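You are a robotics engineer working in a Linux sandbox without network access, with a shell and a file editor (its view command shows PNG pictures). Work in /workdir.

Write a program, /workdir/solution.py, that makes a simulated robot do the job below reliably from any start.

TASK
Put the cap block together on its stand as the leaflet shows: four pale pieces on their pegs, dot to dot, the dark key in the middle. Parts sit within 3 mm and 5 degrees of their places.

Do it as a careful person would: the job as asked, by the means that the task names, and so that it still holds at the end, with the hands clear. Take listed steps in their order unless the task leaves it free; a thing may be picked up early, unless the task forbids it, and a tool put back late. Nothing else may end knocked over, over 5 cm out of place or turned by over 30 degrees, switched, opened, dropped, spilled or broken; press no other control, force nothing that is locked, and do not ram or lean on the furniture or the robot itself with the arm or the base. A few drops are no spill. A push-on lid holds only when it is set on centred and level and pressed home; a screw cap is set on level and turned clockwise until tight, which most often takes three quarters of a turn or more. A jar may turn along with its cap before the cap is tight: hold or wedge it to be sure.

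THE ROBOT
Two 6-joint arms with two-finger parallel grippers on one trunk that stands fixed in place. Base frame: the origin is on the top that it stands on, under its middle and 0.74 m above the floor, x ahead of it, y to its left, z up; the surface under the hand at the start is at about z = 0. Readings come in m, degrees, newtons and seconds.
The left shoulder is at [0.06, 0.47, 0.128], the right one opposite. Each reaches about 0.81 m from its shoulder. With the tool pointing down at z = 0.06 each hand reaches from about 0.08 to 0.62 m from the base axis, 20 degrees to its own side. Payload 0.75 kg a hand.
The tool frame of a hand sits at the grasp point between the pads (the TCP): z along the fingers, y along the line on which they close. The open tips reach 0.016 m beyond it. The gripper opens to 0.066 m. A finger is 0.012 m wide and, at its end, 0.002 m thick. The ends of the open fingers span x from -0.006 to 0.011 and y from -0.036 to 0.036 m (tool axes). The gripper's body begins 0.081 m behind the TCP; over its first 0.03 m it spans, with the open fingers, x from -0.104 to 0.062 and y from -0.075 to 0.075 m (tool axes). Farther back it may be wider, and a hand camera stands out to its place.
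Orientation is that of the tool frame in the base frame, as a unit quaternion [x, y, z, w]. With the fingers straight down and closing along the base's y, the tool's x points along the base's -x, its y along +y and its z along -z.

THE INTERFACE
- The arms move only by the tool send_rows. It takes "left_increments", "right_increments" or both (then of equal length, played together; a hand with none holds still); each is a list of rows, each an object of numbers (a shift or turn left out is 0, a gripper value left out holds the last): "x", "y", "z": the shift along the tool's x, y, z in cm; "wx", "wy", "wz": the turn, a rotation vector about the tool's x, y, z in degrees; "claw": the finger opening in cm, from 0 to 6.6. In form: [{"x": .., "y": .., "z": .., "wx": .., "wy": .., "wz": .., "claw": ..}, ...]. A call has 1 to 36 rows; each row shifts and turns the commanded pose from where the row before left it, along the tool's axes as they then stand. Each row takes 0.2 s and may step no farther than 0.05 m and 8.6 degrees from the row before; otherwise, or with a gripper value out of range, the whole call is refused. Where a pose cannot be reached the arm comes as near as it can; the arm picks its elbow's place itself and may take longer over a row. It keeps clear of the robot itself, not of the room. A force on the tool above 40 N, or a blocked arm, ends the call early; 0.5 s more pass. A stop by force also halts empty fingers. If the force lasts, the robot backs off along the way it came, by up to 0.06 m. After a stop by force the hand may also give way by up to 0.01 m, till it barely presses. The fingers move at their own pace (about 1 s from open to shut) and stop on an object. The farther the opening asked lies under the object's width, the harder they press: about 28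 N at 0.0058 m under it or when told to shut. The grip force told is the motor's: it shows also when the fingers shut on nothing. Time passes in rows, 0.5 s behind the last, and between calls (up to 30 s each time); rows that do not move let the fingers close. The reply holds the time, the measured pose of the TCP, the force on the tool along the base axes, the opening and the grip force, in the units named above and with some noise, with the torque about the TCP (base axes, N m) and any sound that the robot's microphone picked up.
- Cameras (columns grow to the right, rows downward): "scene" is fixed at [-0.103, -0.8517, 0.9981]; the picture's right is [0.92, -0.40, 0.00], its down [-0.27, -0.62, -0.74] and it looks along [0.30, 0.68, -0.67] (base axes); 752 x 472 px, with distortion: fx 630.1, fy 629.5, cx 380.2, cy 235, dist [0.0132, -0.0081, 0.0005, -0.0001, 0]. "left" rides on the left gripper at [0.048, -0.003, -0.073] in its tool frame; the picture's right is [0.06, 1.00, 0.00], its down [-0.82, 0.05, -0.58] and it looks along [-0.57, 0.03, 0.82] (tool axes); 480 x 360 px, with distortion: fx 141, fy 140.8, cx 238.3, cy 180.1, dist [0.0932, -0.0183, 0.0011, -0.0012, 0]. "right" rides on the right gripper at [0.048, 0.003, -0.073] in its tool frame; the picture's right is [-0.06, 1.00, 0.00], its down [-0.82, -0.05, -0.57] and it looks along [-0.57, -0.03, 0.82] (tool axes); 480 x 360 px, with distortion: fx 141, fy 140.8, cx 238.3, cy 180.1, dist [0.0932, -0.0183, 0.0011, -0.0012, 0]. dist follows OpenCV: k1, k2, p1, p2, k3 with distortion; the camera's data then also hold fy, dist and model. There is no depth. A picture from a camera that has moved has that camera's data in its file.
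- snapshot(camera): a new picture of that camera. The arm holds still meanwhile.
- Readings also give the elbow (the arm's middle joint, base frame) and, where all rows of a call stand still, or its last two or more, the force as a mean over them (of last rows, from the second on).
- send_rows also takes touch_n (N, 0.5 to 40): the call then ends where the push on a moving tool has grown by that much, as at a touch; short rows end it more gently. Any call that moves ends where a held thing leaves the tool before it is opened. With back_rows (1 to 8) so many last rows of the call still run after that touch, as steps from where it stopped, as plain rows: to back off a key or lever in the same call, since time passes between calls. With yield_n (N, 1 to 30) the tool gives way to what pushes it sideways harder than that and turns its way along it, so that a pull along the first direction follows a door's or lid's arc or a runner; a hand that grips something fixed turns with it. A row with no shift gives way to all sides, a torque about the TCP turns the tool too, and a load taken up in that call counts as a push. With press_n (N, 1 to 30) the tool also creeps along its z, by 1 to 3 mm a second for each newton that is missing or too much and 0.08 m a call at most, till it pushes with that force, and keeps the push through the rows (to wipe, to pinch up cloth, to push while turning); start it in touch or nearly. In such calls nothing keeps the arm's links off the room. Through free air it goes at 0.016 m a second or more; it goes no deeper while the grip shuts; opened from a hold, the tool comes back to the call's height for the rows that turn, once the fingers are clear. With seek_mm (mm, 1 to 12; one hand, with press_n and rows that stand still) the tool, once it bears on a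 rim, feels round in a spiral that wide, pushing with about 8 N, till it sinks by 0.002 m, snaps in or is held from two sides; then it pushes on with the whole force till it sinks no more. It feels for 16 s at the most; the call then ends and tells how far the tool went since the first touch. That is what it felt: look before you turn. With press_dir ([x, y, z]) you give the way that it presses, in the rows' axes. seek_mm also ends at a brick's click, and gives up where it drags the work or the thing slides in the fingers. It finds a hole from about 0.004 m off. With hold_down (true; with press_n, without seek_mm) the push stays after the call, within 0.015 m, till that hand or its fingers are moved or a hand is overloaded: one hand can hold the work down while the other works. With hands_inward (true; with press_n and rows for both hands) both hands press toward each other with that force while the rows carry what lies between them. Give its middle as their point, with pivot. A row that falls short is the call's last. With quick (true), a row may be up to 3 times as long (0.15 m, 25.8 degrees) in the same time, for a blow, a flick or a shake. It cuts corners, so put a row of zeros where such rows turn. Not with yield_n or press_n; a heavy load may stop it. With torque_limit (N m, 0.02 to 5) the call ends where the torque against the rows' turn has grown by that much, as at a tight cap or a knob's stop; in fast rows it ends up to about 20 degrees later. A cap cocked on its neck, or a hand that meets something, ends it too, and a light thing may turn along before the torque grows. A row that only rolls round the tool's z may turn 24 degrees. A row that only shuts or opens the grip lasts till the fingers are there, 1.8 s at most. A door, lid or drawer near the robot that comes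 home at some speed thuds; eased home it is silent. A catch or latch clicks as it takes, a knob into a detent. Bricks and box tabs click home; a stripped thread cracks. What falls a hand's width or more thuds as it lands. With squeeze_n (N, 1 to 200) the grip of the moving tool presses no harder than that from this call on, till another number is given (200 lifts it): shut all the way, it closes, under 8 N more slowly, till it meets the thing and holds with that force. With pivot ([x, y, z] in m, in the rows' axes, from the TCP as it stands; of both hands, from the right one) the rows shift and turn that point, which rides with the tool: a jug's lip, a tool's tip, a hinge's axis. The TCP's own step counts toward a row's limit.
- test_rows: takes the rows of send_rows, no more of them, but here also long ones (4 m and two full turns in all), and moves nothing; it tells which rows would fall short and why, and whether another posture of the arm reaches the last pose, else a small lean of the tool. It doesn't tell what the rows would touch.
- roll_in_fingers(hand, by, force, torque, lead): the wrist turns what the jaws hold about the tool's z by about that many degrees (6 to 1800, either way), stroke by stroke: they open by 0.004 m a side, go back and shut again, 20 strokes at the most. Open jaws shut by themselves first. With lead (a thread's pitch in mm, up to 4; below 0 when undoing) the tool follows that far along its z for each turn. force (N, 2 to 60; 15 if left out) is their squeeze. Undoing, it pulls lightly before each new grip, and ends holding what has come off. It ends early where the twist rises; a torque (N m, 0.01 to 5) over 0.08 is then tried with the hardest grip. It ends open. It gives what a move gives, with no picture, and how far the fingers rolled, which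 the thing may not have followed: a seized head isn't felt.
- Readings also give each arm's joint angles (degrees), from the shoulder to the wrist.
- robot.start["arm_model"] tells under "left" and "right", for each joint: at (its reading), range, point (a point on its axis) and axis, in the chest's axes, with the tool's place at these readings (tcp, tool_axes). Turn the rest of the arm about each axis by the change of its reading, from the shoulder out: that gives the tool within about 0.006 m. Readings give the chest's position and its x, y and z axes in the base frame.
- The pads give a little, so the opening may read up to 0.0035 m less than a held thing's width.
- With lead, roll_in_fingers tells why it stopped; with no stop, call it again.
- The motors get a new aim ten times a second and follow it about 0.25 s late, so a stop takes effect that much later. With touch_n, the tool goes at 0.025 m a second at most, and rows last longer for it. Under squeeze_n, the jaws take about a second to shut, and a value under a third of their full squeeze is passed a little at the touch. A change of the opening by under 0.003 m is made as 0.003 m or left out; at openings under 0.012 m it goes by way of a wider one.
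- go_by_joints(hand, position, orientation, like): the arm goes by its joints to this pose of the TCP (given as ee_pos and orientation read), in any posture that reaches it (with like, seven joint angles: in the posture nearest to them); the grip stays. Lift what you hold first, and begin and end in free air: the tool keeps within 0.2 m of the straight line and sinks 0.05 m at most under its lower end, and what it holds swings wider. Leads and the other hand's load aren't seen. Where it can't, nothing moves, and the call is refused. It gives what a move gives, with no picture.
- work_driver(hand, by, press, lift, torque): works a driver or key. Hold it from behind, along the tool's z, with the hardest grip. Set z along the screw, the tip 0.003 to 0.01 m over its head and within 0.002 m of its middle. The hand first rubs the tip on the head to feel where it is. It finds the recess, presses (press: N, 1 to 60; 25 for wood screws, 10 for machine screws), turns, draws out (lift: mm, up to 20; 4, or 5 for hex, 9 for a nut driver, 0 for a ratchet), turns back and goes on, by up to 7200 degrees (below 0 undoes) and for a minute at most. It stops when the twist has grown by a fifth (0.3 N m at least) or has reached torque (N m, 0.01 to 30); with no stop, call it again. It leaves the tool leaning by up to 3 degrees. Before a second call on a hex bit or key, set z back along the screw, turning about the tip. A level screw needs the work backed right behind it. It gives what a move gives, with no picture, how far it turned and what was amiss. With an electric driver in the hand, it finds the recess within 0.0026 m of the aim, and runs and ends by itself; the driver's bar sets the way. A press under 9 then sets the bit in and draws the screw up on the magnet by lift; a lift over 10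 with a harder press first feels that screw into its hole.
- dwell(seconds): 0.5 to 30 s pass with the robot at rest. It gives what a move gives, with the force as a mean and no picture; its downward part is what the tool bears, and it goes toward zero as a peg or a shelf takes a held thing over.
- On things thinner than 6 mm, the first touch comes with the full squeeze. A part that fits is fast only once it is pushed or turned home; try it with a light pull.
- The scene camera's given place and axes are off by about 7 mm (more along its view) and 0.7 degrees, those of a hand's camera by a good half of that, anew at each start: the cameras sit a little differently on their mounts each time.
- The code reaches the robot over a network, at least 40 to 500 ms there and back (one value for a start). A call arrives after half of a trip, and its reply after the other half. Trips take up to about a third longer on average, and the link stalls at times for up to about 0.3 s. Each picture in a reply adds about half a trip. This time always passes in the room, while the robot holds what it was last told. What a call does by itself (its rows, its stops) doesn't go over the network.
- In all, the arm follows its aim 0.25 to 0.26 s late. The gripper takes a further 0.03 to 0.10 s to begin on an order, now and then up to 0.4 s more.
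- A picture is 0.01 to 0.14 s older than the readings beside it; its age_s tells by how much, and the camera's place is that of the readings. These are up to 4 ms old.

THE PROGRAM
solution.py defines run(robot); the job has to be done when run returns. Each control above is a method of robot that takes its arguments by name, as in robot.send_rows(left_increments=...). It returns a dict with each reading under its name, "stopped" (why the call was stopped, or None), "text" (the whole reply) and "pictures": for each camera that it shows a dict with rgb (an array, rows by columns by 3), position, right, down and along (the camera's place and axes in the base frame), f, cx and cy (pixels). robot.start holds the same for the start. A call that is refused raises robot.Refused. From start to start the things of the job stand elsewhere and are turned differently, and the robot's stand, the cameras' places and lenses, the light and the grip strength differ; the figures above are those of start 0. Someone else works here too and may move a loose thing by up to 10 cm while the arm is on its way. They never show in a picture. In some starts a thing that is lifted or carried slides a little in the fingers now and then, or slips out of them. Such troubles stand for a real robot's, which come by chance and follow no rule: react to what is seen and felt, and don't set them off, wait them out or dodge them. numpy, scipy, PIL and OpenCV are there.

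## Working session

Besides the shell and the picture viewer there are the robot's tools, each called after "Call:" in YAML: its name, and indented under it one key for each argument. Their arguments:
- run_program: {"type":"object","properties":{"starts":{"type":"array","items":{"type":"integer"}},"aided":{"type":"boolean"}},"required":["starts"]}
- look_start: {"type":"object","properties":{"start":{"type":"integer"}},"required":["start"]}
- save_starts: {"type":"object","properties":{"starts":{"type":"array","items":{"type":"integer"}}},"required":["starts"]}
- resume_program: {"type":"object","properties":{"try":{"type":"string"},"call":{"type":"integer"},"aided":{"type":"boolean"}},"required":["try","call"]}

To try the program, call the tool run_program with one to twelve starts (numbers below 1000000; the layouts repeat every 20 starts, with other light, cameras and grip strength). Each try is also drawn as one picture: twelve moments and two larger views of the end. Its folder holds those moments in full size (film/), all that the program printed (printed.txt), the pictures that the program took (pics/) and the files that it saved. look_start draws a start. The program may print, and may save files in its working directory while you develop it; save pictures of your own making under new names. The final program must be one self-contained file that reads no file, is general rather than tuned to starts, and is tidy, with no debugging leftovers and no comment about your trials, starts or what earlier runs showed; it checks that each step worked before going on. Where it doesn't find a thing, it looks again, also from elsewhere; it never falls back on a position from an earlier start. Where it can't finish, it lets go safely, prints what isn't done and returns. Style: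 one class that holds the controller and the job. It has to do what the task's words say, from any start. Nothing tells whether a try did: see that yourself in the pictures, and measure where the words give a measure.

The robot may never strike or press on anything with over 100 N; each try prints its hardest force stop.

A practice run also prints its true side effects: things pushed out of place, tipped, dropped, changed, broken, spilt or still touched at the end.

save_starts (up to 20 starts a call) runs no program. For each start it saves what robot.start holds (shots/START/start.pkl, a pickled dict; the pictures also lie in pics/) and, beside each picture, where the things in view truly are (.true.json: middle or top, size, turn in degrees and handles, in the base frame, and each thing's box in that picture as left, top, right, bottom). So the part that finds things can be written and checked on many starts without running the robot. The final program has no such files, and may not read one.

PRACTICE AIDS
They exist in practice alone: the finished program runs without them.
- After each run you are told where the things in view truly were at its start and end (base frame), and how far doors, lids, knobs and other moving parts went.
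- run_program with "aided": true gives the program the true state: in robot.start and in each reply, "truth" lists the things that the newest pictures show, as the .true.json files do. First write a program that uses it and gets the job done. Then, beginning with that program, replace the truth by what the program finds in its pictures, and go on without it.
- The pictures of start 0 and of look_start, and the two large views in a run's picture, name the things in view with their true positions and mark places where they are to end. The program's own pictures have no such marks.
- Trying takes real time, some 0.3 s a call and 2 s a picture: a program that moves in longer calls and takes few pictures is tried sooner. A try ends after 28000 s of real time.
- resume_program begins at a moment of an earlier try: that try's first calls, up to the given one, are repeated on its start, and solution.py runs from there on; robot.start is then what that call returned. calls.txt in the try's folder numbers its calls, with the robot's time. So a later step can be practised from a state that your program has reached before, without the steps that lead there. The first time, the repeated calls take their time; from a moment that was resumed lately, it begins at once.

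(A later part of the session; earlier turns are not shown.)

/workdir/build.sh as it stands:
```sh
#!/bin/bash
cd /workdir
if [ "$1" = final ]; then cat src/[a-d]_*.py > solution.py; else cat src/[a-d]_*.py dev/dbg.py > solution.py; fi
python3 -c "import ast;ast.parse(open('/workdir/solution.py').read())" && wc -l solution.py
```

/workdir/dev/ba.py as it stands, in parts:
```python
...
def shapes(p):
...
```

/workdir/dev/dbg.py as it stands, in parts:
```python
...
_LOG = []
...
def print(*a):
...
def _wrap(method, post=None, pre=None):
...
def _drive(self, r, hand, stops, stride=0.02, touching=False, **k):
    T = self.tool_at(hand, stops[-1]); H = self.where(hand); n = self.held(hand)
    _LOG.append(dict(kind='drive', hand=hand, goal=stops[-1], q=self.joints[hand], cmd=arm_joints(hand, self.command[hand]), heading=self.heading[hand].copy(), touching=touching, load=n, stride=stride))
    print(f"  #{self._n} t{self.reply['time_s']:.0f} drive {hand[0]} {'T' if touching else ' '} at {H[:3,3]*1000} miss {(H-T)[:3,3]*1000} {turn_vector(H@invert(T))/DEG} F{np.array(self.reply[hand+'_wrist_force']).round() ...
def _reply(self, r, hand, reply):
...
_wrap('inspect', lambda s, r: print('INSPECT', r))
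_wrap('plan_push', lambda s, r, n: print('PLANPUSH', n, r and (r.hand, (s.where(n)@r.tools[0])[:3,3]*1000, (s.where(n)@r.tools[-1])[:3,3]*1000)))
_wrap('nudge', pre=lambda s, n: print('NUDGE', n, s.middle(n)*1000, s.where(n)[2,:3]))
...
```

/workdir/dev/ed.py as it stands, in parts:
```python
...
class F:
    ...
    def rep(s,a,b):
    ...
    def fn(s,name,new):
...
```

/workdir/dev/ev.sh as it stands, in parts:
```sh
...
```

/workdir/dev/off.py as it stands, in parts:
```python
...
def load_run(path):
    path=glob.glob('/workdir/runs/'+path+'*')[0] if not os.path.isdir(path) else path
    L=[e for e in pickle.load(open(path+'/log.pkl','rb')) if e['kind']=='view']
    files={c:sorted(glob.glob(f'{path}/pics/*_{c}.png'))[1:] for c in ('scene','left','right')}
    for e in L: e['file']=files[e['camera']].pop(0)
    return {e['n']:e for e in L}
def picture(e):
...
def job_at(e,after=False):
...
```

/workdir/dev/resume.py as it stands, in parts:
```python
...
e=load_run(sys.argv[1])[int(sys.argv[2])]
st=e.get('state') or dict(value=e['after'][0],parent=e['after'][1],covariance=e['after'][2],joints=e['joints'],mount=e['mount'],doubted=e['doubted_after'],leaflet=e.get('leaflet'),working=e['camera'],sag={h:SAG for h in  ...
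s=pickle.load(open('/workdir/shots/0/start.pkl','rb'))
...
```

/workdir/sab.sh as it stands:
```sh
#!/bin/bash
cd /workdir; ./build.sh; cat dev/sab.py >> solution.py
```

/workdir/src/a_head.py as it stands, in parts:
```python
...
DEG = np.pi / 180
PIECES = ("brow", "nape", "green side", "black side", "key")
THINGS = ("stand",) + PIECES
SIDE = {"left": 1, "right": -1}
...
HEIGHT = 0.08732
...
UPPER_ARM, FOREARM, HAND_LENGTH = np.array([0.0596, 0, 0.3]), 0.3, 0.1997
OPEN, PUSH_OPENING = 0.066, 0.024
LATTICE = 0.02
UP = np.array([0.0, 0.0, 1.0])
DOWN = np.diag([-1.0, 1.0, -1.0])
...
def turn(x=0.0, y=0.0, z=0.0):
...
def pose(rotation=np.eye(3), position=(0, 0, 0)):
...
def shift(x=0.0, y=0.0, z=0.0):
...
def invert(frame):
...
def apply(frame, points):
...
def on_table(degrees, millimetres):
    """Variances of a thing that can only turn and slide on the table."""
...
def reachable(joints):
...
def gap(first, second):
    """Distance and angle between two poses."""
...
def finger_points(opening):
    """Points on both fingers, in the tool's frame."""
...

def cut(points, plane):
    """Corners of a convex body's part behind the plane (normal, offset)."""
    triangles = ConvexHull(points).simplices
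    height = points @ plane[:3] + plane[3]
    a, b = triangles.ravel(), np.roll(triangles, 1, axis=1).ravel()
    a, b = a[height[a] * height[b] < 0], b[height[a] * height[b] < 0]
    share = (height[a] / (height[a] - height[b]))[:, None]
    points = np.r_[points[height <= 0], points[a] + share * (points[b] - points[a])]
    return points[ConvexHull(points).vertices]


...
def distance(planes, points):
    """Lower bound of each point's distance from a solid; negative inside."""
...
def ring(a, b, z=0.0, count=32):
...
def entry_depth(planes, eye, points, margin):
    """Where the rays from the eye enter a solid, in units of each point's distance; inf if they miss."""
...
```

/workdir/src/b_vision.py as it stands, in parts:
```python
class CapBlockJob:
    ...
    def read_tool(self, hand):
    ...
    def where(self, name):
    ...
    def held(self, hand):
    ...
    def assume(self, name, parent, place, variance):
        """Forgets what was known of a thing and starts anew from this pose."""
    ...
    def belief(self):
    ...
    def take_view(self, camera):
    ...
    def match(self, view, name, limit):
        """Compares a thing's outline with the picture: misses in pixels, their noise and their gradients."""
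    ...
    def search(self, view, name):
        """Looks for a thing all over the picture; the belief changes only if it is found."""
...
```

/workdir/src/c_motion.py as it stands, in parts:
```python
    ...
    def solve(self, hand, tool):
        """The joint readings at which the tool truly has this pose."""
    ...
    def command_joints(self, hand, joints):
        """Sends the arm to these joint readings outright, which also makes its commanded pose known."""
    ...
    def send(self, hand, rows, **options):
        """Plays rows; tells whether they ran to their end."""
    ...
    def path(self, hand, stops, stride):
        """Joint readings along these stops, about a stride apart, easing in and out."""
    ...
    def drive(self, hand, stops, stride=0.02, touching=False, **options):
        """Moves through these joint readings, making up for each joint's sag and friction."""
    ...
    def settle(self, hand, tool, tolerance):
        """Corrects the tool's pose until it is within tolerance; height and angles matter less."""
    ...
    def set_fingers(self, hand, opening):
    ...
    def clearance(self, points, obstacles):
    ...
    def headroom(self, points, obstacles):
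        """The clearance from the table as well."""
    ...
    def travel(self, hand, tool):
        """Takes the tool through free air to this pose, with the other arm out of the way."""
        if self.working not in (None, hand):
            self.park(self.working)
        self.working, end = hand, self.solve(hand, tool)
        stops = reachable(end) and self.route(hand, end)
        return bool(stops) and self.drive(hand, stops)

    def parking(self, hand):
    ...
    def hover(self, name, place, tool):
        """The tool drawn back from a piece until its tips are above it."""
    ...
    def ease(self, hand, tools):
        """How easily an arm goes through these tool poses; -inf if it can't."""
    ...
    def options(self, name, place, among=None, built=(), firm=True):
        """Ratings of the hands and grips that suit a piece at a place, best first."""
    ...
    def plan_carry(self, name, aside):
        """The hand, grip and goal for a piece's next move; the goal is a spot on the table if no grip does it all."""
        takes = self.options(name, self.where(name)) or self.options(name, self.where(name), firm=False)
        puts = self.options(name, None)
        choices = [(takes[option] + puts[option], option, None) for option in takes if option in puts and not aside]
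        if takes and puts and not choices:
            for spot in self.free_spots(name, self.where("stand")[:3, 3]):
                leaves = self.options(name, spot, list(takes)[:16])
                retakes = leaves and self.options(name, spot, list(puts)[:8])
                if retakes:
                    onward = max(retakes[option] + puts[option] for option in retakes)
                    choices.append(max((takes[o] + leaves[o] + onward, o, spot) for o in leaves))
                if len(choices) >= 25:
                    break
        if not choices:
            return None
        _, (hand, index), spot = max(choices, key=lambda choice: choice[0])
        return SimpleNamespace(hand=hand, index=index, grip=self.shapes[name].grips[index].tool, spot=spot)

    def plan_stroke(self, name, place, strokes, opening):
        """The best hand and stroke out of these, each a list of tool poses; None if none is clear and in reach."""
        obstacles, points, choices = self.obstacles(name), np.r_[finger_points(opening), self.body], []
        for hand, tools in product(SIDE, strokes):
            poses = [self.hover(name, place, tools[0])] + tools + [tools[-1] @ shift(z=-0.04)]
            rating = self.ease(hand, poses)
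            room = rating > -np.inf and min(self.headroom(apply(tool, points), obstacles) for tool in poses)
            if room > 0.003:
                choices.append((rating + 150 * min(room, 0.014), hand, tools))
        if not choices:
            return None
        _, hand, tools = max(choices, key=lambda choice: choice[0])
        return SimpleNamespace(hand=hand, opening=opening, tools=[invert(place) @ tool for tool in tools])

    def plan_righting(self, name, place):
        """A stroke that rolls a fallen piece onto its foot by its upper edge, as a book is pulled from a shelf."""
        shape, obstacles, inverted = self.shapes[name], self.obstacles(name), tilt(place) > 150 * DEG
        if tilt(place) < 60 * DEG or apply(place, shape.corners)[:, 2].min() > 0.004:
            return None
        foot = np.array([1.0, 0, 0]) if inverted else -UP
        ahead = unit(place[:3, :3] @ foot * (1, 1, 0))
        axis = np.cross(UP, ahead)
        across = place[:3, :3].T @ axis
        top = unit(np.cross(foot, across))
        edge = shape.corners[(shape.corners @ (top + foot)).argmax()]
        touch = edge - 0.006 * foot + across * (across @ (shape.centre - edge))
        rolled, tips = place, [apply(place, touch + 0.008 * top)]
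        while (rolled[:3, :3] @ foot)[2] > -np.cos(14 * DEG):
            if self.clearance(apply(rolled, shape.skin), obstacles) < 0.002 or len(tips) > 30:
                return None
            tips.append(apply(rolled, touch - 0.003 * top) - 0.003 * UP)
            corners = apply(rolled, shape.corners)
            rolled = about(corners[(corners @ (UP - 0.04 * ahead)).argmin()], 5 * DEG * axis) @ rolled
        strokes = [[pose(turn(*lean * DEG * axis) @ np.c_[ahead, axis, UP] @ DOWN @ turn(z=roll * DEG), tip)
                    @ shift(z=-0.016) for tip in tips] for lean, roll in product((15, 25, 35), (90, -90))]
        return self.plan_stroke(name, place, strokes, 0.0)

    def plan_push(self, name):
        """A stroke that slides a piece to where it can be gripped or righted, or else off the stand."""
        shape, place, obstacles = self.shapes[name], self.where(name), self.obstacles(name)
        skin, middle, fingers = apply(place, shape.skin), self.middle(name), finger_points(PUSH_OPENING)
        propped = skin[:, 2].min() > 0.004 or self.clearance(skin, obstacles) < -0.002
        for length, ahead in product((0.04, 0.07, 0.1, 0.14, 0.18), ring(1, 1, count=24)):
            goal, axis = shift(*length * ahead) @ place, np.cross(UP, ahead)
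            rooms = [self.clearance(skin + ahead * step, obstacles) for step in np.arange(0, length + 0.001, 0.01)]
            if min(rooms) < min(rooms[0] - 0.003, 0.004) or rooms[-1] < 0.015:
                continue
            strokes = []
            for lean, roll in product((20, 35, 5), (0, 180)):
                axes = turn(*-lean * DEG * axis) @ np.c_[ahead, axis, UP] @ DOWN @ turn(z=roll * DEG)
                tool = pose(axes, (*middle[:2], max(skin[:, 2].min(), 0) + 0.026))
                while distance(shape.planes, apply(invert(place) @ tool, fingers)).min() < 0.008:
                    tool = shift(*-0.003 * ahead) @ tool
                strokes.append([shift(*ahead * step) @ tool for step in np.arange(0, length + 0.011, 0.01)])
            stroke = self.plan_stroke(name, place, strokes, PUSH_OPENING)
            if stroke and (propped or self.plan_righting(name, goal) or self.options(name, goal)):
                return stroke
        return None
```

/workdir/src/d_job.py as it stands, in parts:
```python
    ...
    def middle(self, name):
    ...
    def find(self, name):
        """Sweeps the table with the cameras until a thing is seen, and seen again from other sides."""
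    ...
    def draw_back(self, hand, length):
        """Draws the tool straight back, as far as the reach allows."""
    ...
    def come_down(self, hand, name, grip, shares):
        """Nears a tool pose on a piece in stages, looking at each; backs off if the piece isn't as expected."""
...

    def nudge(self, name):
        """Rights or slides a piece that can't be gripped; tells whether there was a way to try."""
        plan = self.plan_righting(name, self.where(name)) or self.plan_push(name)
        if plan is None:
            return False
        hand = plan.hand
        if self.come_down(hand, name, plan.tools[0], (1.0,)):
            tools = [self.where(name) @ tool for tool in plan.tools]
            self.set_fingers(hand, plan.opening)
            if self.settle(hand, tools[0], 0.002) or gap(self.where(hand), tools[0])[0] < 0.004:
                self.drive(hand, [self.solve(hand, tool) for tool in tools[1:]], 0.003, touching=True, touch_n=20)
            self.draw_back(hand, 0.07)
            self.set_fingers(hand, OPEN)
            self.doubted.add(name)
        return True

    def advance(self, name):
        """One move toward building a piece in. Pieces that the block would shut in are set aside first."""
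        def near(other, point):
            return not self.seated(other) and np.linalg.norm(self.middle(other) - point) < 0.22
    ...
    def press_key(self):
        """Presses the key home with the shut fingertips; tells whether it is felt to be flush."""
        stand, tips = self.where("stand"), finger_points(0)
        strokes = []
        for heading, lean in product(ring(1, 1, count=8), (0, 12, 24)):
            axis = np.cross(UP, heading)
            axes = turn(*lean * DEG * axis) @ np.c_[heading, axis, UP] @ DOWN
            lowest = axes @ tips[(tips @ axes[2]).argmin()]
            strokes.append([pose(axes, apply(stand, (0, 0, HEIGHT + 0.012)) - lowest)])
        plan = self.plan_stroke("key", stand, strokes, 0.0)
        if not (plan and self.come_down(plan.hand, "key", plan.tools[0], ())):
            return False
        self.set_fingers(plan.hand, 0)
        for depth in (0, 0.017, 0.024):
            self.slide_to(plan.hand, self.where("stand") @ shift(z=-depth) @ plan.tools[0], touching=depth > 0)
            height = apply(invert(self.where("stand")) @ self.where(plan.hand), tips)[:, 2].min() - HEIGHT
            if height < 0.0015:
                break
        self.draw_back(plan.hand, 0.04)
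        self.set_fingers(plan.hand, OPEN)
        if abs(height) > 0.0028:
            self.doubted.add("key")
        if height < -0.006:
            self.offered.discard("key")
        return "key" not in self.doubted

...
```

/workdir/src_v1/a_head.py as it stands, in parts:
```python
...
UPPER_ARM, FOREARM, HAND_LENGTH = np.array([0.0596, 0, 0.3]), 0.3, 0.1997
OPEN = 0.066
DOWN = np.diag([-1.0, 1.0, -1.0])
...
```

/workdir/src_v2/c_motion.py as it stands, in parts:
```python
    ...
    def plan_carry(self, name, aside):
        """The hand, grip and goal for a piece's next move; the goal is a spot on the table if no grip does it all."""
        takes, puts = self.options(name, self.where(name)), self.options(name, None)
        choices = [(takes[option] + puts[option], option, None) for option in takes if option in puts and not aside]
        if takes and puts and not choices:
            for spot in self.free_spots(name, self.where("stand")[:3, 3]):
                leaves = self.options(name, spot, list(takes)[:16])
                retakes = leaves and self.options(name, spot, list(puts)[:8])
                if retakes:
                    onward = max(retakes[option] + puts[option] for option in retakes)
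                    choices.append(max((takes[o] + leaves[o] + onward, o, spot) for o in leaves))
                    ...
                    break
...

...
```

Call:
run_program:
  starts: [86,106]

```text
start 86: the program ran to its end; ended at 366 s after 141 calls; force stops 0; side effects: none; picture: runs/014_start86/film.png
truly, at the start (base frame, m): brow piece middle [0.132, 0.116, 0.044], turned -76.0 degrees; nape piece middle [0.14, -0.192, 0.043], turned -40.0 degrees; side piece middle [0.313, -0.252, 0.043], turned 32.0 degrees; side piece middle [0.31, 0.003, 0.043], turned -174.0 degrees; block key middle [0.285, 0.168, 0.044], turned -144.0 degrees; cap block leaflet middle [0.522, 0.058, 0.133], turned -96.0 degrees
truly, at the end (base frame, m): brow piece middle [0.128, -0.03, 0.094], turned -90.0 degrees; nape piece middle [0.242, -0.03, 0.093], turned -90.0 degrees; side piece middle [0.185, 0.023, 0.093], turned -90.0 degrees; side piece middle [0.359, -0.044, 0.02], turned -138.0 degrees; block key middle [0.285, 0.168, 0.044], turned -144.0 degrees
Not done: there is no way to take hold of the black side.
Not in the block: black side, key.
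cpu 100

start 106: the program ran to its end; ended at 429 s after 210 calls; force stops 0; side effects: none; picture: runs/014_start106/film.png
truly, at the start (base frame, m): brow piece middle [0.132, 0.116, 0.044], turned -76.0 degrees; nape piece middle [0.14, -0.192, 0.043], turned -40.0 degrees; side piece middle [0.313, -0.252, 0.043], turned 32.0 degrees; side piece middle [0.31, 0.003, 0.043], turned -174.0 degrees; block key middle [0.285, 0.168, 0.044], turned -144.0 degrees; cap block leaflet middle [0.522, 0.058, 0.133], turned -96.0 degrees
truly, at the end (base frame, m): brow piece middle [0.127, -0.03, 0.094], turned -90.0 degrees; nape piece middle [0.242, -0.03, 0.093], turned -90.0 degrees; side piece middle [0.185, 0.023, 0.093], turned -90.0 degrees; side piece middle [0.185, -0.082, 0.093], turned -90.0 degrees; block key middle [0.184, -0.029, 0.094], turned -90.0 degrees
The cap block is together.
cpu 65
```

```bash
cd /workdir; dev/ev.sh 014; awk '/PLAN black/{p=1} p' runs/014_start86/dbg.txt | cut -c1-230 | head -50; grep -n -A3 -E "NUDGE" runs/014_start86/dbg.txt | cut -c1-200;  awk '/PLAN black/{p=1} p' runs/014_start106/dbg.txt | cut -c1-230 | head -32
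```

```text
== 014_start106:  aside-black; LEFT THE TOOL; FIND green;
== 014_start86:  aside-black; LEFT THE TOOL; FIND black; aside-black; NUDGE black; FIND black; aside-black; NUDGE black; feel-nape; aside-black; NUDGE black*2; Not done: there is no way to take hold of the black.;
PLAN black side ASIDE [307.21  -5.64  42.95] ('right', 'toolz', array([-0.12,  0.  , -0.99]), 'toolx', array([-0.99,  0.  ,  0.12]), 'at', array([-40.  , -48.75,  50.  ]), (array([ 0.14, -0.28,  0.  ]), array([ 0.,  0., 45.])))
  route 24 top 0.161 cpu 0.2
  #28 t101 drive r   at [305.53  22.06 123.2 ] miss [-1.85 -2.92 -6.61] [-1.14  0.48 -0.12] F[-3. -5. -1.]  
 #29 see right {'st': '102/118', 'br': '44/45', 'gr': '66/67', 'bl': '123/126'} ['bl', 'br', 'gr', 'st']  
  #30 t103 drive r   at [307.15  28.3  110.29] miss [0.04 0.82 0.46] [ 0.15 -0.35 -0.01] F[0. 1. 1.]  
 #31 see right {'st': '94/112', 'br': '44/45', 'gr': '69/71', 'bl': '128/132'} ['bl', 'br', 'gr', 'st']  
  #32 t106 drive r   at [305.79  31.14  83.07] miss [-1.01  0.18  1.18] [-0.24  0.27  0.16] F[1. 0. 2.]  
 #33 see right {'st': '80/115', 'br': '25/26', 'gr': '65/66', 'bl': '156/157'} ['bl', 'br', 'gr', 'st']  
  #34 t108 drive r   at [306.83  35.01  49.95] miss [0.45 0.12 0.  ] [ 0.14  0.   -0.03] F[1. 1. 2.]  
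 #35 see right {'st': '67/72', 'br': '3/4', 'gr': '46/48', 'bl': '185/189'} ['bl', 'gr', 'st']  
  #36 fingers right 0 0.0418 33.1
 #37 see right {'st': '41/52', 'br': '1/2', 'gr': '34/36', 'bl': '186/193'} ['bl', 'gr', 'st']  grip [-38.9  -46.74  46.27] [-0.21 -0.01 -1.92] w0.0418 
  #38 t112 drive r T at [318.45  33.38  50.77] miss [-0.53 -0.43 -1.51] [-0.18  0.07 -0.24] F[-4. -8. -3.]  
  #39 t114 drive r   at [318.97  33.12  68.09] miss [-0.02 -0.69 -8.18] [-0.61  0.25 -0.13] F[ 0.  0. -4.]  
  refit black side right 158 173
 #40 see right {'st': '52/58', 'br': '8/9', 'gr': '33/33', 'bl': '32/167'} ['bl', 'gr', 'st']  grip [-42.75 -45.32  47.02] [ -3.13 -10.42  -4.35] w0.0407 
PICK black side True
  route 23 top 0.179 cpu 0.4
  STOP stopped in row 16 (right hand): the held thing left the tool; the commanded pose is now the measured one
  #42 t120 drive r   at [ 254.29 -123.4   184.26] miss [109.37 222.35 107.24] [  7.02   4.19 -61.89] F[ 1.  2. -1.] STOPPED 
  #43 fingers right 0.066 0.0659 0.0
  #44 t125 drive r   at [ 253.24 -128.02  251.59] miss [ 1.38 -0.81  5.75] [ 0.86 -0.46 -0.1 ] F[ 0.  0. -2.]  
FIND black side
  route 9 top 0.252 cpu 0.1
  #45 t130 drive r   at [ 309.54 -117.52  248.78] miss [-1.35 -0.42  1.78] [ 0.03 -0.06 -0.08] F[-3. -4. -2.]  
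  found black side [355.7  -52.23  20.89] [64.3  94.96 63.09] up [-0.16  0.95 -0.27] None free
 #46 see right {'st': '73/76', 'br': '21/21', 'gr': '53/54'} ['bl', 'br', 'gr', 'st']  
  route 5 top 0.240 cpu 0.1
  #47 t135 drive r   at [354.27 -52.05 201.34] miss [-0.74  1.15  0.93] [ 0.35 -0.09  0.  ] F[-1. -2.  0.]  
 #48 see right {'st': '55/62', 'br': '39/44', 'bl': '106/116', 'ke': '1/1'} ['bl', 'br', 'st']  
  route 11 top 0.191 cpu 0.1
  #49 t140 drive r   at [ 403.8  -140.13  133.64] miss [ 1.44 -0.66  0.56] [-0.32 -0.23  0.4 ] F[ 1. -0.  1.]  
 #50 see right {'gr': '53/53', 'bl': '120/124', 'ke': '7/7'} ['bl', 'gr']  
PLAN black side ASIDE [355.63 -52.56  20.53] None
NUDGE black side [355.63 -52.56  20.53] [-0.16  0.95 -0.28]
PLANPUSH black side None
PLAN brow  [129.94 109.55  43.3 ] ('left', 'toolz', array([-0.12,  0.  , -0.99]), 'toolx', array([-0.99,  0.  ,  0.12]), 'at', array([-55.,   0.,  47.]), False)
  route 21 top 0.300 cpu 0.2
  #51 t148 drive r   at [ 278.4  -468.75  301.54] miss [-1.6   1.25  1.54] [ 0.46 -0.91  0.57] F[3. 1. 2.]  
  route 24 top 0.298 cpu 0.2
  #52 t154 drive l   at [142.51 113.52 126.52] miss [ 0.21  1.06 -4.06] [0.54 0.31 0.17] F[0. 2. 2.]  
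  refit key True 47 61
  keyev 24.9 -54
 #53 see left {'st': '28/48', 'br': '98/98', 'ke': '47/61'} ['br', 'ke', 'st']  
  #54 t156 drive l   at [140.8  111.8  111.36] miss [1.07 0.12 1.61] [ 0.23  0.31 -0.04] F[ 0. -0.  2.]  
  refit key True 54 67
  keyev 39.1 -54
 #55 see left {'st': '33/48', 'br': '109/109', 'ke': '54/67'} ['br', 'ke', 'st']  
  #56 t159 drive l   at [136.24 110.09  79.48] miss [ 0.   -0.74 -1.02] [-0.    0.04 -0.33] F[ 1. -1.  3.]  
  refit key True 60 80
84:NUDGE black side [355.63 -52.56  20.53] [-0.16  0.95 -0.28]
85-PLANPUSH black side None
86-PLAN brow  [129.94 109.55  43.3 ] ('left', 'toolz', array([-0.12,  0.  , -0.99]), 'toolx', array([-0.99,  0.  ,  0.12]), 'at', array([-55.,   0.,  47.]), False)
87-  route 21 top 0.300 cpu 0.2
--
148:NUDGE black side [355.17 -52.2   20.28] [-0.15  0.95 -0.28]
149-PLANPUSH black side None
150-PLAN nape  [ 135.48 -198.6    42.83] ('right', 'toolz', array([ 0.,  0., -1.]), 'toolx', array([-1.,  0.,  0.]), 'at', array([53.,  0., 47.]), False)
151-  route 15 top 0.155 cpu 0.1
--
200:NUDGE black side [354.2  -53.74  22.28] [-0.08  0.95 -0.29]
201-PLANPUSH black side None
202-PLAN green side  [ 307.66 -260.46   43.05] ('right', 'toolz', array([ 0.,  0., -1.]), 'toolx', array([ 1., -0.,  0.]), 'at', array([ 0.  , 51.32, 50.  ]), False)
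203-  route 13 top 0.179 cpu 0.1
--
241:NUDGE black side [354.18 -53.79  22.29] [-0.08  0.95 -0.29]
242-PLANPUSH black side None
243-Not done: there is no way to take hold of the black side.
244-  route 29 top 0.300 cpu 0.3
PLAN black side ASIDE [310.75  -0.8   43.  ] ('right', 'toolz', array([-0.12,  0.  , -0.99]), 'toolx', array([-0.99,  0.  ,  0.12]), 'at', array([-40.  , -48.75,  50.  ]), (array([ 0.14, -0.28,  0.  ]), array([ 0.,  0., 45.])))
  route 23 top 0.163 cpu 0.2
  #28 t106 drive r   at [309.99  27.22 121.84] miss [-0.78 -2.6  -8.02] [-1.3   0.27 -0.21] F[-2. -5. -1.]  
 #29 see right {'st': '93/109', 'br': '48/50', 'gr': '62/64', 'bl': '107/117', 'ke': '0/1'} ['bl', 'br', 'gr', 'st']  
  #30 t108 drive r   at [311.77  32.29 111.29] miss [1.28 0.24 1.34] [ 0.01 -0.1  -0.  ] F[2. 4. 2.]  
 #31 see right {'st': '89/104', 'br': '49/50', 'gr': '66/68', 'bl': '115/120', 'ke': '2/4'} ['bl', 'br', 'gr', 'st']  
  #32 t110 drive r   at [309.42  35.76  82.36] miss [-0.76  0.29  0.33] [0.14 0.26 0.25] F[0. 1. 1.]  
 #33 see right {'st': '89/110', 'br': '42/44', 'gr': '67/69', 'bl': '138/142', 'ke': '0/1'} ['bl', 'br', 'gr', 'st']  
  #34 t112 drive r   at [310.25  38.63  50.11] miss [ 0.48 -0.78 -0.01] [-0.28 -0.29  0.06] F[-0. -0.  1.]  
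 #35 see right {'st': '66/78', 'br': '7/8', 'gr': '50/54', 'bl': '178/180'} ['bl', 'gr', 'st']  
  #36 fingers right 0 0.0416 26.8
 #37 see right {'st': '48/59', 'br': '7/8', 'gr': '50/53', 'bl': '149/156'} ['bl', 'gr', 'st']  grip [-39.09 -46.29  47.93] [ 0.32 -0.44 -1.44] w0.0416 
  #38 t117 drive r T at [322.61  39.52  54.91] miss [-0.2   0.77  0.52] [ 0.22  0.08 -0.1 ] F[-4. -6. -0.]  
  #39 t119 drive r   at [323.92  39.13  72.75] miss [ 1.11  0.38 -5.64] [-0.28  0.18 -0.32] F[ 2.  2. -3.]  
  refit black side right 131 133
 #40 see right {'st': '42/64', 'br': '28/29', 'gr': '59/63', 'bl': '13/151'} ['bl', 'br', 'gr', 'st']  grip [-42.93 -44.35  54.63] [-2.05 -9.27 -3.48] w0.0393 
PICK black side True
  route 23 top 0.182 cpu 0.5
  #41 t128 drive r   at [ 144.97 -343.81   88.17] miss [0.85 1.37 3.54] [ 1.56 -0.78 -0.16] F[ 1.  2. -2.]  
  refit black side right 90 107
 #42 see right {'gr': '31/35', 'bl': '9/103'} ['bl', 'gr']  grip [-46.34 -42.82  59.85] [ -5.34 -18.89  -9.09] w0.0364 
  #43 t131 drive r   at [ 139.46 -346.37   68.18] miss [-1.17  0.15  0.32] [0.52 0.2  0.27] F[ 1.  3. -1.]  
  #44 t133 drive r T at [ 139.64 -345.56   56.11] miss [-0.98  0.95  0.26] [ 0.06 -0.13  0.15] F[-4. -4. 12.]  
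  #45 t134 drive r T at [ 139.64 -345.57   56.01] miss [-0.  -0.  -0.1] [0. 0. 0.] F[-4. -6. 16.]  
  #46 fingers right 0.066 0.066 0.1
  #47 t139 drive r   at [ 124.22 -350.76  123.38] miss [-0.21  0.69 -0.27] [ 0.48 -0.64 -0.41] F[ 0.  0. -2.]  
 #48 see right {'na': '1/1', 'gr': '50/57', 'bl': '82/83'} ['bl', 'gr']  
LETGO black side blk [  -3.82 -231.25  -49.77] [-0.02  0.02 47.47] misfit 311.05
PLAN brow  [133.38 111.62  43.33] ('left', 'toolz', array([-0.12,  0.  , -0.99]), 'toolx', array([-0.99,  0.  ,  0.12]), 'at', array([-55.,   0.,  47.]), False)
  route 14 top 0.300 cpu 0.1
  #49 t144 drive r   at [ 281.49 -470.32  296.78] miss [ 1.49 -0.32 -3.22] [0.4  0.45 0.68] F[-2.  1. -3.]  
  route 23 top 0.296 cpu 0.2
```

View /workdir/runs/014_start86/film.png

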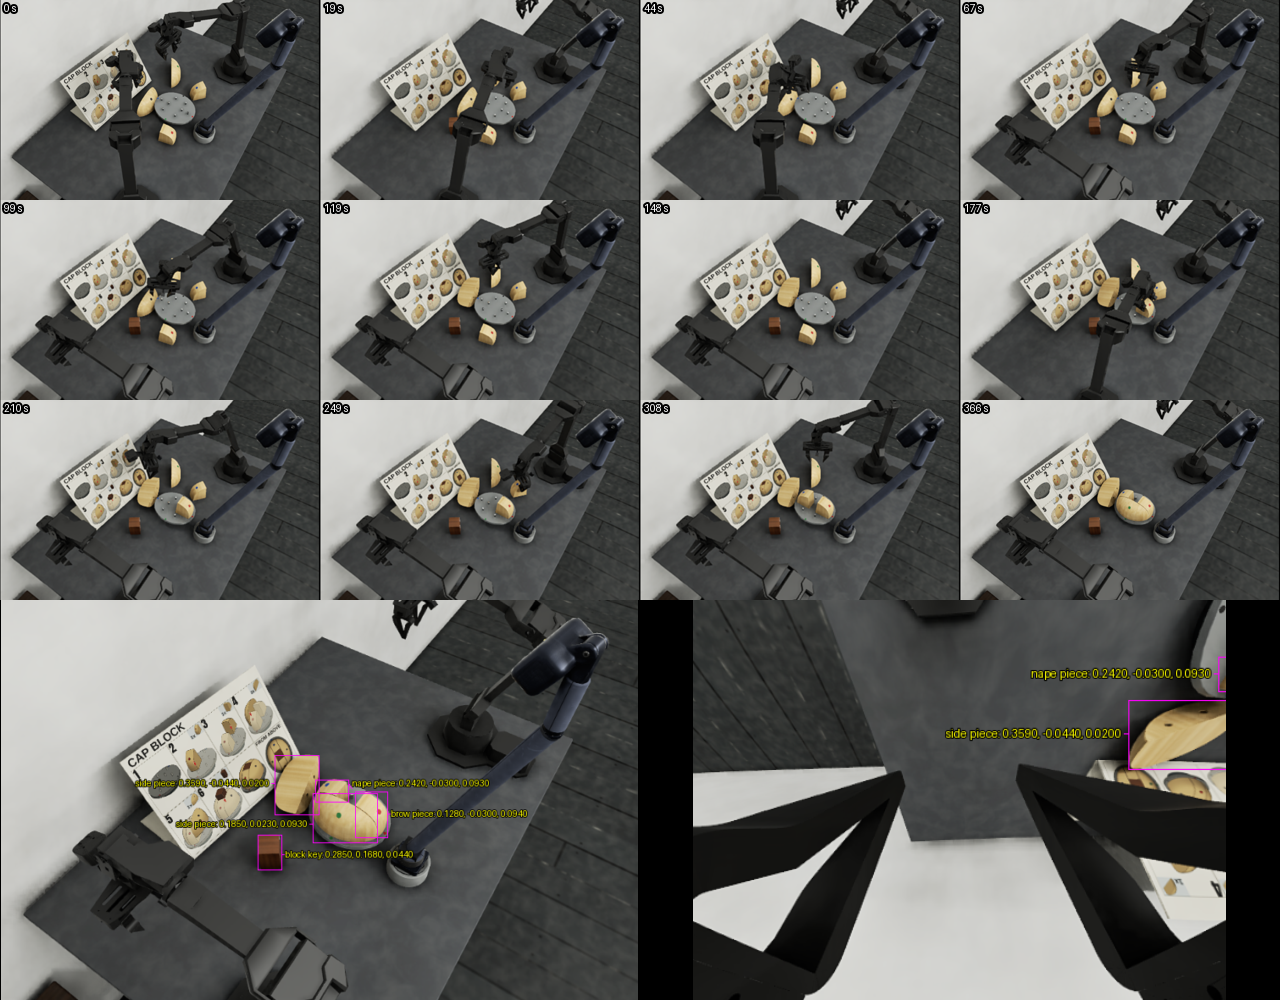

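```bash
cd /workdir/dev; export OMP_NUM_THREADS=1; cat > x1.py <<'E'
def _test(job):
    name, hand = 'black side', 'right'
    for ahead, length, N, roll, opening in (((0,-1,0), 0.1, 5, 0, 0.03), ((0,-1,0), 0.08, 10, 0, 0.03), ((-1,0,0), 0.08, 6, 0, 0.03), ((1,0,0), 0.05, 6, 0, 0.03)):
        ahead = np.array(ahead, float); shape = job.shapes[name]; place = job.where(name); axis = np.cross(UP, ahead)
        spot = job.middle(name) * (1, 1, 0) - 0.01 * ahead
        inward = invert(place)
        top = 0.2 * (1 - entry_depth(shape.planes, apply(inward, spot + 0.2 * UP), apply(inward, spot[None]), 0)[0])
        axes = np.c_[ahead, axis, UP] @ DOWN @ turn(z=roll * DEG)
        tool = pose(axes, spot + UP * (top + 0.016 + 0.006))
        if not reachable(job.solve(hand, tool)) or not reachable(job.solve(hand, shift(*ahead*length) @ tool)): tool = tool @ pose(turn(z=np.pi))
        print('! start', job.middle(name) * 1000, place[2, :3], np.arctan2(place[1,0],place[0,0])/DEG, top)
        if not job.come_down(hand, name, inward @ tool, (1.0,)): print('! no come down'); job.find(name); continue
        job.set_fingers(hand, opening); job.settle(hand, tool, 0.002)
        job.send(hand, [{}] * 6, press_n=N); print('! pressed', job.where(hand)[:3,3]*1000, job.reply[hand+'_wrist_force']); job.take_view(hand); job._pre['after']=job.belief(); job._pre['doubted_after']=set(); _LOG.append(job._pre)
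        step = job.read_tool(hand)[:3, :3].T @ ahead * 0.5
        job.send(hand, [dict(zip('xyz', step.tolist()))] * int(length / 0.005) + [{}] * 2, press_n=N); print('! dragged', job.where(hand)[:3,3]*1000, job.reply[hand+'_wrist_force'])
        job.take_view(hand); job._pre['after']=job.belief(); job._pre['doubted_after']=set(); _LOG.append(job._pre)
        job.command_joints(hand, job.joints[hand]); job.draw_back(hand, 0.07); job.set_fingers(hand, OPEN)
        job.value[name] = shift(*ahead * length) @ job.value[name]; job.doubted.add(name); job.find(name)
        print('! end', job.middle(name) * 1000, job.where(name)[2, :3], np.arctan2(job.where(name)[1,0],job.where(name)[0,0])/DEG)
E
python3 resume.py 014_start86 50 x1.py
```

```text
1543 solution.py
```

Call:
resume_program:
  try: "014_start86"
  call: 50
  aided: true

```text
start 86: the program ran to its end; ended at 309 s after 74 calls; force stops 0; side effects: none; picture: runs/015_start86/film.png
truly, at the start (base frame, m): brow piece middle [0.132, 0.116, 0.044], turned -76.0 degrees; nape piece middle [0.14, -0.192, 0.043], turned -40.0 degrees; side piece middle [0.313, -0.252, 0.043], turned 32.0 degrees; side piece middle [0.31, 0.003, 0.043], turned -174.0 degrees; block key middle [0.285, 0.168, 0.044], turned -144.0 degrees; cap block leaflet middle [0.522, 0.058, 0.133], turned -96.0 degrees
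truly, at the end (base frame, m): brow piece middle [0.132, 0.116, 0.044], turned -76.0 degrees; nape piece middle [0.14, -0.192, 0.043], turned -40.0 degrees; side piece middle [0.313, -0.252, 0.043], turned 32.0 degrees; side piece middle [0.337, -0.052, 0.02], turned -159.0 degrees; block key middle [0.285, 0.168, 0.044], turned -144.0 degrees; cap block leaflet middle [0.522, 0.058, 0.133], turned -96.0 degrees
! start [355.63 -52.56  20.53] [-0.16  0.95 -0.28] 104.84585273695056 0.04644361696837882
! pressed [355.32 -41.47  67.14] [-1.1, -1.4, 7.2]
! dragged [ 352.1  -142.3    57.82] [2.8, 2.1, 4.4]
! end [350.14 -54.    19.61] [-0.15  0.95 -0.28] 109.73806294899614
! start [350.14 -54.    19.61] [-0.15  0.95 -0.28] 109.73806294899614 0.04533658823046467
! pressed [351.1  -41.21  65.34] [1.8, 2.7, 13.2]
! dragged [ 347.25 -119.95   62.65] [1.9, 3.8, 9.4]
! end [351.53 -54.67  19.25] [-0.15  0.95 -0.28] 107.42495256479087
! start [351.53 -54.67  19.25] [-0.15  0.95 -0.28] 107.42495256479087 0.04503945422845475
! pressed [362.86 -53.76  65.8 ] [1.2, 0.9, 8.6]
! dragged [300.71 -61.26  69.46] [6.9, 2.6, 9.2]
! end [333.03 -58.68  19.93] [-0.16  0.95 -0.28] 82.7508552734953
! start [333.03 -58.68  19.93] [-0.16  0.95 -0.28] 82.7508552734953 0.051224078611441605
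! pressed [324.73 -59.59  70.14] [0.3, 0.6, 6.9]
! dragged [374.76 -63.03  54.05] [-1.0, -3.9, 3.9]
! end [333.65 -56.84  19.73] [-0.15  0.96 -0.24] 83.92976423401079
cpu 23
```

```bash
cd /workdir; cat > dev/slips.py <<'E'
import glob,re,sys,os
for d in sorted(sum((glob.glob('/workdir/runs/'+a+'*') for a in sys.argv[1:]),[])):
    f=d+'/dbg.txt' if os.path.exists(d+'/dbg.txt') else d+'/printed.txt'
    L=open(f).read().split('\n'); name=None; t0=0
    for i,l in enumerate(L):
        m=re.match(r'PLAN (\w+)',l)
        if m: name=m.group(1); plan=l
        m=re.search(r'#\d+ t(\d+) drive',l)
        if m: t=int(m.group(1))
        if re.search(r'fingers \w+ 0 0.0[3-9]',l): t0=t
        if 'left the tool' in l:
            row=re.search(r'row (\d+)',l).group(1); dr=L[i+1]
            at=re.search(r'at \[(.*?)\]',dr); fo=next((x for x in L[i:] if x.strip().startswith('found '+name)),'')
            lean=re.search(r"toolz', array\(\[(.*?),",plan)
            up=re.search(r'\[(.*?)\].*up \[(.*?)\]',fo)
            print(os.path.basename(d),name,'lean',lean and lean.group(1),'row',row,'held',int(re.search(r't(\d+)',dr).group(1))-t0 if at else '', 'tool',at and [round(float(v)) for v in at.group(1).split()],'->',up and ([round(float(v)) for v in up.group(1).split()],up.group(2)))
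E
python3 dev/slips.py 009 010 011 012 013 014
```

```text
009_start22 black lean  0. row 6 held 11 tool [242, 357, 210] -> None
009_start25 key lean  0. row 6 held 7 tool [144, 37, 106] -> None
010_start28 black lean  0. row 23 held 11 tool [235, 107, 103] -> ([261, 131, 43], '0. 0. 1.')
012_start36 black lean  0. row 6 held 5 tool [73, 275, 80] -> ([81, 277, 43], '-0. -0.  1.')
012_start36 black lean  0. row 4 held 8 tool [77, 253, 106] -> ([81, 277, 43], '-0. -0.  1.')
012_start36 black lean  0.12 row 7 held 8 tool [100, 192, 102] -> ([93, 222, 43], '-0. -0.  1.')
012_start36 black lean -0.12 row 18 held 10 tool [140, 80, 77] -> ([130, 168, 43], '0. 0. 1.')
012_start36 black lean -0.12 row 14 held 15 tool [122, 140, 102] -> ([130, 168, 43], '0. 0. 1.')
012_start37 key lean  0. row 7 held 8 tool [396, 268, 131] -> ([397, 381, 26], '-0.98 -0.03 -0.18')
012_start42 key lean  0. row 5 held 5 tool [253, 257, 111] -> ([253, 258, 44], ' 0. -0.  1.')
012_start44 green lean -0.24 row 8 held 13 tool [185, -71, 160] -> ([181, -87, 43], '-0.  0.  1.')
012_start44 green lean -0.12 row 6 held 7 tool [180, -89, 81] -> ([178, -95, 43], '-0.  0.  1.')
012_start44 green lean  0. row 6 held 6 tool [98, 119, 82] -> ([91, 119, 43], '-0.  0.  1.')
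012_start44 key lean  0. row 6 held 7 tool [441, 238, 111] -> ([440, 238, 44], ' 0. -0.  1.')
012_start44 key lean  0.12 row 6 held 7 tool [439, 238, 109] -> ([438, 238, 44], '0. 0. 1.')
013_start61 green lean  0. row 8 held 9 tool [334, -184, 99] -> ([396, -192, 43], ' 0. -0.  1.')
013_start61 green lean  0. row 6 held 5 tool [140, 80, 78] -> ([136, 80, 43], '-0.  0.  1.')
013_start61 key lean -0.72 row 18 held 10 tool [330, 172, 124] -> ([336, 24, 93], '0.   0.01 1.  ')
013_start66 green lean  0. row 6 held 6 tool [310, -257, 82] -> ([303, -261, 43], '0. 0. 1.')
013_start66 green lean  0. row 4 held 47 tool [197, 23, 163] -> ([128, 161, 22], '-0.08 -0.9  -0.43')
013_start66 key lean  0. row 8 held 11 tool [159, 119, 110] -> ([194, 120, 44], ' 0. -0.  1.')
013_start69 green lean  0. row 14 held 13 tool [191, -104, 94] -> ([214, -124, 43], '0. 0. 1.')
014_start106 green lean  0. row 11 held 13 tool [312, -168, 105] -> ([308, -202, 43], '0. 0. 1.')
014_start86 black lean -0.12 row 16 held 12 tool [254, -123, 184] -> ([356, -52, 21], '-0.16  0.95 -0.27')
```

```bash
cd /workdir/src; PYTHONPATH=../dev python3 - <<'E'
from ed import F
with F('a_head.py') as f:
    f.rep("OPEN, PUSH_OPENING = 0.066, 0.024","OPEN = 0.066")
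    f.rep('''def cut(points, plane):''','''def leaning(ahead, forward, sideways, roll):
    """Axes of a tool that points down, with its back end leaning ahead and to the left (degrees)."""
    axes = np.c_[ahead, np.cross(UP, ahead), UP]
    return axes @ turn(-sideways * DEG, forward * DEG) @ DOWN @ turn(z=roll * DEG)


def cut(points, plane):''')
with F('c_motion.py') as f:
    f.rep('''        takes = self.options(name, self.where(name)) or self.options(name, self.where(name), firm=False)
        puts = self.options(name, None)
''','''        takes, puts = self.options(name, self.where(name)), self.options(name, None)
''')
    f.fn('plan_stroke','''
    def plan_stroke(self, name, place, strokes):
        """The best hand and stroke out of these (opening, tool poses, cost); None if none is clear and in reach."""
        obstacles, best = self.obstacles(name), None
        for (opening, tools, cost), hand in product(strokes, SIDE):
            poses = [self.hover(name, place, tools[0])] + tools + [tools[-1] @ shift(z=-0.04)]
            rating, room = self.ease(hand, poses[:2] + poses[-2:]) - cost, 0.014
            if rating + 150 * room <= (best.rating if best else -np.inf):
                continue
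            points = np.r_[finger_points(opening), self.body]
            for tool in poses:
                room = min(room, self.headroom(apply(tool, points), obstacles)) if room > 0.003 else 0
            if room > 0.003 and (best is None or rating + 150 * room > best.rating) and self.ease(hand, poses) > -np.inf:
                best = SimpleNamespace(rating=rating + 150 * room, hand=hand, opening=opening,
                                       tools=[invert(place) @ tool for tool in tools])
        return best
''')
    f.rep('''        strokes = [[pose(turn(*lean * DEG * axis) @ np.c_[ahead, axis, UP] @ DOWN @ turn(z=roll * DEG), tip)
                    @ shift(z=-0.016) for tip in tips] for lean, roll in product((15, 25, 35), (90, -90))]
        return self.plan_stroke(name, place, strokes, 0.0)
''','''        return self.plan_stroke(name, place, (
            (0.0, [pose(leaning(ahead, *angles), tip) @ shift(z=-0.016) for tip in tips], 0.0)
            for angles in product((15, 25, 35), (0, 15, -15), (90, -90))))
''')
    f.fn('plan_push','''
    def pushes(self, name, ahead):
        """Ways to set the fingertips behind a piece, as (opening, tool pose, cost)."""
        shape, place = self.shapes[name], self.where(name)
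        height = max(apply(place, shape.skin)[:, 2].min(), 0) + 0.01
        for (opening, roll), *leans in product(((0.024, 0), (0.024, 180), (0, 90), (0, -90)), (-20, -5, 15), (0, 20, -20)):
            tool = pose(leaning(ahead, *leans, roll), (*self.middle(name)[:2], height)) @ shift(z=-0.016)
            points = apply(tool, finger_points(opening)) - np.arange(0, 0.2, 0.004)[:, None, None] * ahead
            clear = distance(shape.planes, apply(invert(place), points)).min(1) > 0.008
            yield opening, shift(*-0.004 * clear.argmax() * ahead) @ tool, 0.02 * leans[0] + (opening == 0)

    def plan_slide(self, name):
        """A stroke that drags or pushes a piece to where it can be gripped or righted, or else into the open."""
        shape, place, obstacles = self.shapes[name], self.where(name), self.obstacles(name)
        skin, second_best = apply(place, shape.skin), (-np.inf, None)
        pinches = [(OPEN, place @ shape.grips[index].tool, shape.grips[index].cost)
                   for _, index in islice(self.options(name, place, firm=False), 20)]
        for length, ahead in product((0.04, 0.07, 0.1, 0.14, 0.18), ring(1, 1, count=24)):
            steps, goal = np.linspace(0, length, int(length / 0.015) + 2), shift(*length * ahead) @ place
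            rooms = [self.clearance(skin + ahead * step, obstacles) for step in steps]
            if min(rooms) < min(rooms[0] - 0.004, 0.002) or rooms[-1] < 0.005:
                continue
            stroke = self.plan_stroke(name, place, (
                (opening, [shift(*ahead * step) @ tool for step in steps], cost)
                for opening, tool, cost in pinches or self.pushes(name, ahead)))
            if stroke and (self.plan_righting(name, goal) or self.options(name, goal)):
                return stroke
            promise = min(rooms[-1], 0.06) - 0.2 * np.linalg.norm(apply(goal, shape.centre) - (0.25, 0, 0)) - 0.1 * length
            if stroke and promise > second_best[0]:
                second_best = promise, stroke
        return second_best[1]
''')
with F('d_job.py') as f:
    f.fn('nudge','''
    def nudge(self, name):
        """Rights or slides a piece that has no firm grip; tells whether there was a way to try."""
        plan = self.plan_righting(name, self.where(name)) or self.plan_slide(name)
        if plan is None:
            return False
        hand, pinch = plan.hand, plan.opening == OPEN
        if self.come_down(hand, name, plan.tools[0], (0.75, 0.4, 0.0) if pinch else (1.0,)):
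            tools = [self.where(name) @ tool for tool in plan.tools]
            self.set_fingers(hand, 0 if pinch else plan.opening)
            if pinch or self.settle(hand, tools[0], 0.002) or gap(self.where(hand), tools[0])[0] < 0.004:
                self.drive(hand, [self.solve(hand, tool) for tool in tools[1:]], 0.003, touching=True, touch_n=20)
            if pinch:
                self.set_fingers(hand, OPEN)
            self.draw_back(hand, 0.07)
            self.set_fingers(hand, OPEN)
            self.doubted.add(name)
        return True
''')
    f.rep('''            axis = np.cross(UP, heading)
            axes = turn(*lean * DEG * axis) @ np.c_[heading, axis, UP] @ DOWN
            lowest = axes @ tips[(tips @ axes[2]).argmin()]
            strokes.append([pose(axes, apply(stand, (0, 0, HEIGHT + 0.012)) - lowest)])
        plan = self.plan_stroke("key", stand, strokes, 0.0)
''','''            axes = leaning(heading, lean, 0, 0)
            lowest = axes @ tips[(tips @ axes[2]).argmin()]
            strokes.append((0.0, [pose(axes, apply(stand, (0, 0, HEIGHT + 0.012)) - lowest)], 0.0))
        plan = self.plan_stroke("key", stand, strokes)
''')
with F('c_motion.py') as f:
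    f.rep('''        return bool(stops) and self.drive(hand, stops)
''','''        return bool(stops) and self.drive(hand, stops, 0.011 if self.held(hand) else 0.02)
''')
with F('/workdir/dev/dbg.py') as f:
    f.rep("_wrap('plan_push', lambda s, r, n: print('PLANPUSH', n, r and (r.hand, ","_wrap('plan_slide', lambda s, r, n: print('PLANPUSH', n, r and (r.hand, r.opening, (s.where(n)@r.tools[0])[:3,2], ")
E
cd ../dev; export OMP_NUM_THREADS=1; cat > t22.py <<'E'
from off import *
for run,n in (('013_start66',27),('013_start66',216),('014_start86',50)):
    R=load_run(run); ns=sorted(R)
    n=max(k for k in ns if k<=n); job=job_at(R[n],True); job.working=None; nm='black side'; P=job.where(nm)
    t=time.time(); p=job.plan_slide(nm); print(p and (p.hand,p.opening,(P@p.tools[0])[:3,3],(P@p.tools[-1])[:3,3],(P@p.tools[0])[:3,2]),time.time()-t)
E
python3 t22.py
cat > t23.py <<'E'
# Monte Carlo of falls: is there a chain of pushes to a righting stroke?
from off import *
rng=np.random.default_rng(int(sys.argv[1])); N=int(sys.argv[2]); res=Counter()
runs=sorted(glob.glob('/workdir/runs/013_*')+glob.glob('/workdir/runs/012_*'))
for it in range(N):
    run=runs[rng.integers(len(runs))]; R=load_run(run); ns=[n for n in sorted(R) if n>30 and not R[n]['doubted_after'] and all(k in R[n]['after'][0] for k in THINGS) and any(R[n]['after'][1][p] in SIDE for p in PIECES)]
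    if not ns: continue
    n=ns[rng.integers(len(ns))]; job=job_at(R[n],True); nm=[p for p in PIECES if job.parent[p] in SIDE][0]; sh=job.shapes[nm]; c=job.middle(nm)
    for k in range(1000):
        si=rng.integers(len(sh.fallen)); P=shift(*(c[:2]+rng.normal(0,0.04+k*0.001,2)))@pose(turn(z=rng.uniform(0,7)))@sh.fallen[si]
        if job.clearance(apply(P,sh.skin),job.obstacles(nm))>0: break
    t=time.time(); out=''; room=job.clearance(apply(P,sh.skin),job.obstacles(nm)); P0=P
    for k in range(4):
        job.assume(nm,None,P,on_table(1,1))
        if job.options(nm,P): out+='G'; break
        if job.plan_righting(nm,P): out+='R'; break
        p=job.plan_slide(nm)
        if not p: out+='-'; break
        d=(P@p.tools[-1]-P@p.tools[0])[:3,3]; P=shift(*d)@P; out+='p' if p.opening else 's'
    res[out]+=1
    if len(out)>2 or out[-1] not in 'GR': print(os.path.basename(run),n,nm,si,apply(P0,sh.centre),'room',round(room,3),out,round(time.time()-t),flush=True)
print(res)
E
(timeout 500 python3 t23.py 1 60 > o1.txt &  timeout 500 python3 t23.py 2 60 > o2.txt; wait); cat o1.txt o2.txt
```

```text
('left', 0.066, array([0.3066, 0.0377, 0.0499]), array([0.3466, 0.0377, 0.0499]), array([ 0.0128, -0.1213, -0.9925])) 1.3522374629974365
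('left', 0.066, array([0.3046, 0.0378, 0.05  ]), array([0.3446, 0.0378, 0.05  ]), array([ 0.0251, -0.2406, -0.9703])) 1.3892521858215332
('right', 0.024, array([ 0.3556, -0.174 ,  0.0259]), array([ 0.3556, -0.134 ,  0.0259]), array([ 0.    ,  0.0872, -0.9962])) 2.351713180541992
013_start65 41 brow 1 [ 0.0888 -0.0462  0.0246] room 0.014 - 3
012_start36 102 brow 1 [ 0.1016 -0.1075  0.0246] room 0.005 - 7
013_start72 70 nape 3 [0.4208 0.0216 0.0295] room 0.005 - 0
013_start72 172 key 0 [ 0.0912 -0.0351  0.0246] room 0.006 - 6
012_start44 104 nape 2 [ 0.3304 -0.1055  0.0342] room 0.005 - 1
013_start62 241 key 1 [ 0.087  -0.0581  0.0221] room 0.004 - 8
013_start62 156 green side 0 [0.3462 0.0249 0.0267] room 0.009 ppR 6
012_start35 71 brow 1 [ 0.1903 -0.1588  0.0246] room 0.005 - 7
Counter({'R': 33, 'pR': 10, '-': 7, 'sR': 3, 'G': 2, 'ppR': 1})
012_start42 220 black side 1 [ 0.1806 -0.0731  0.0238] room 0.007 pssR 24
013_start64 187 black side 1 [ 0.3327 -0.1779  0.0238] room 0.026 spR 11
013_start61 103 nape 0 [ 0.5438 -0.0945  0.0246] room 0.013 ssR 6
Counter({'R': 38, 'pR': 11, 'sR': 3, 'G': 2, 'pssR': 1, 'spR': 1, 'ssR': 1})
```

```bash
cd /workdir; sed -i 's/^    for e in L: e\[.file.\]=files/    for e in L: e["file"]=files/' dev/off.py; python3 - <<'E'
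p='/workdir/dev/off.py'; t=open(p).read()
t=t.replace("return {e['n']:e for e in L}","return {e['n']:e for e in L if 'after' in e}")
open(p,'w').write(t)
E
./sab.sh
```

```text
1560 solution.py
```

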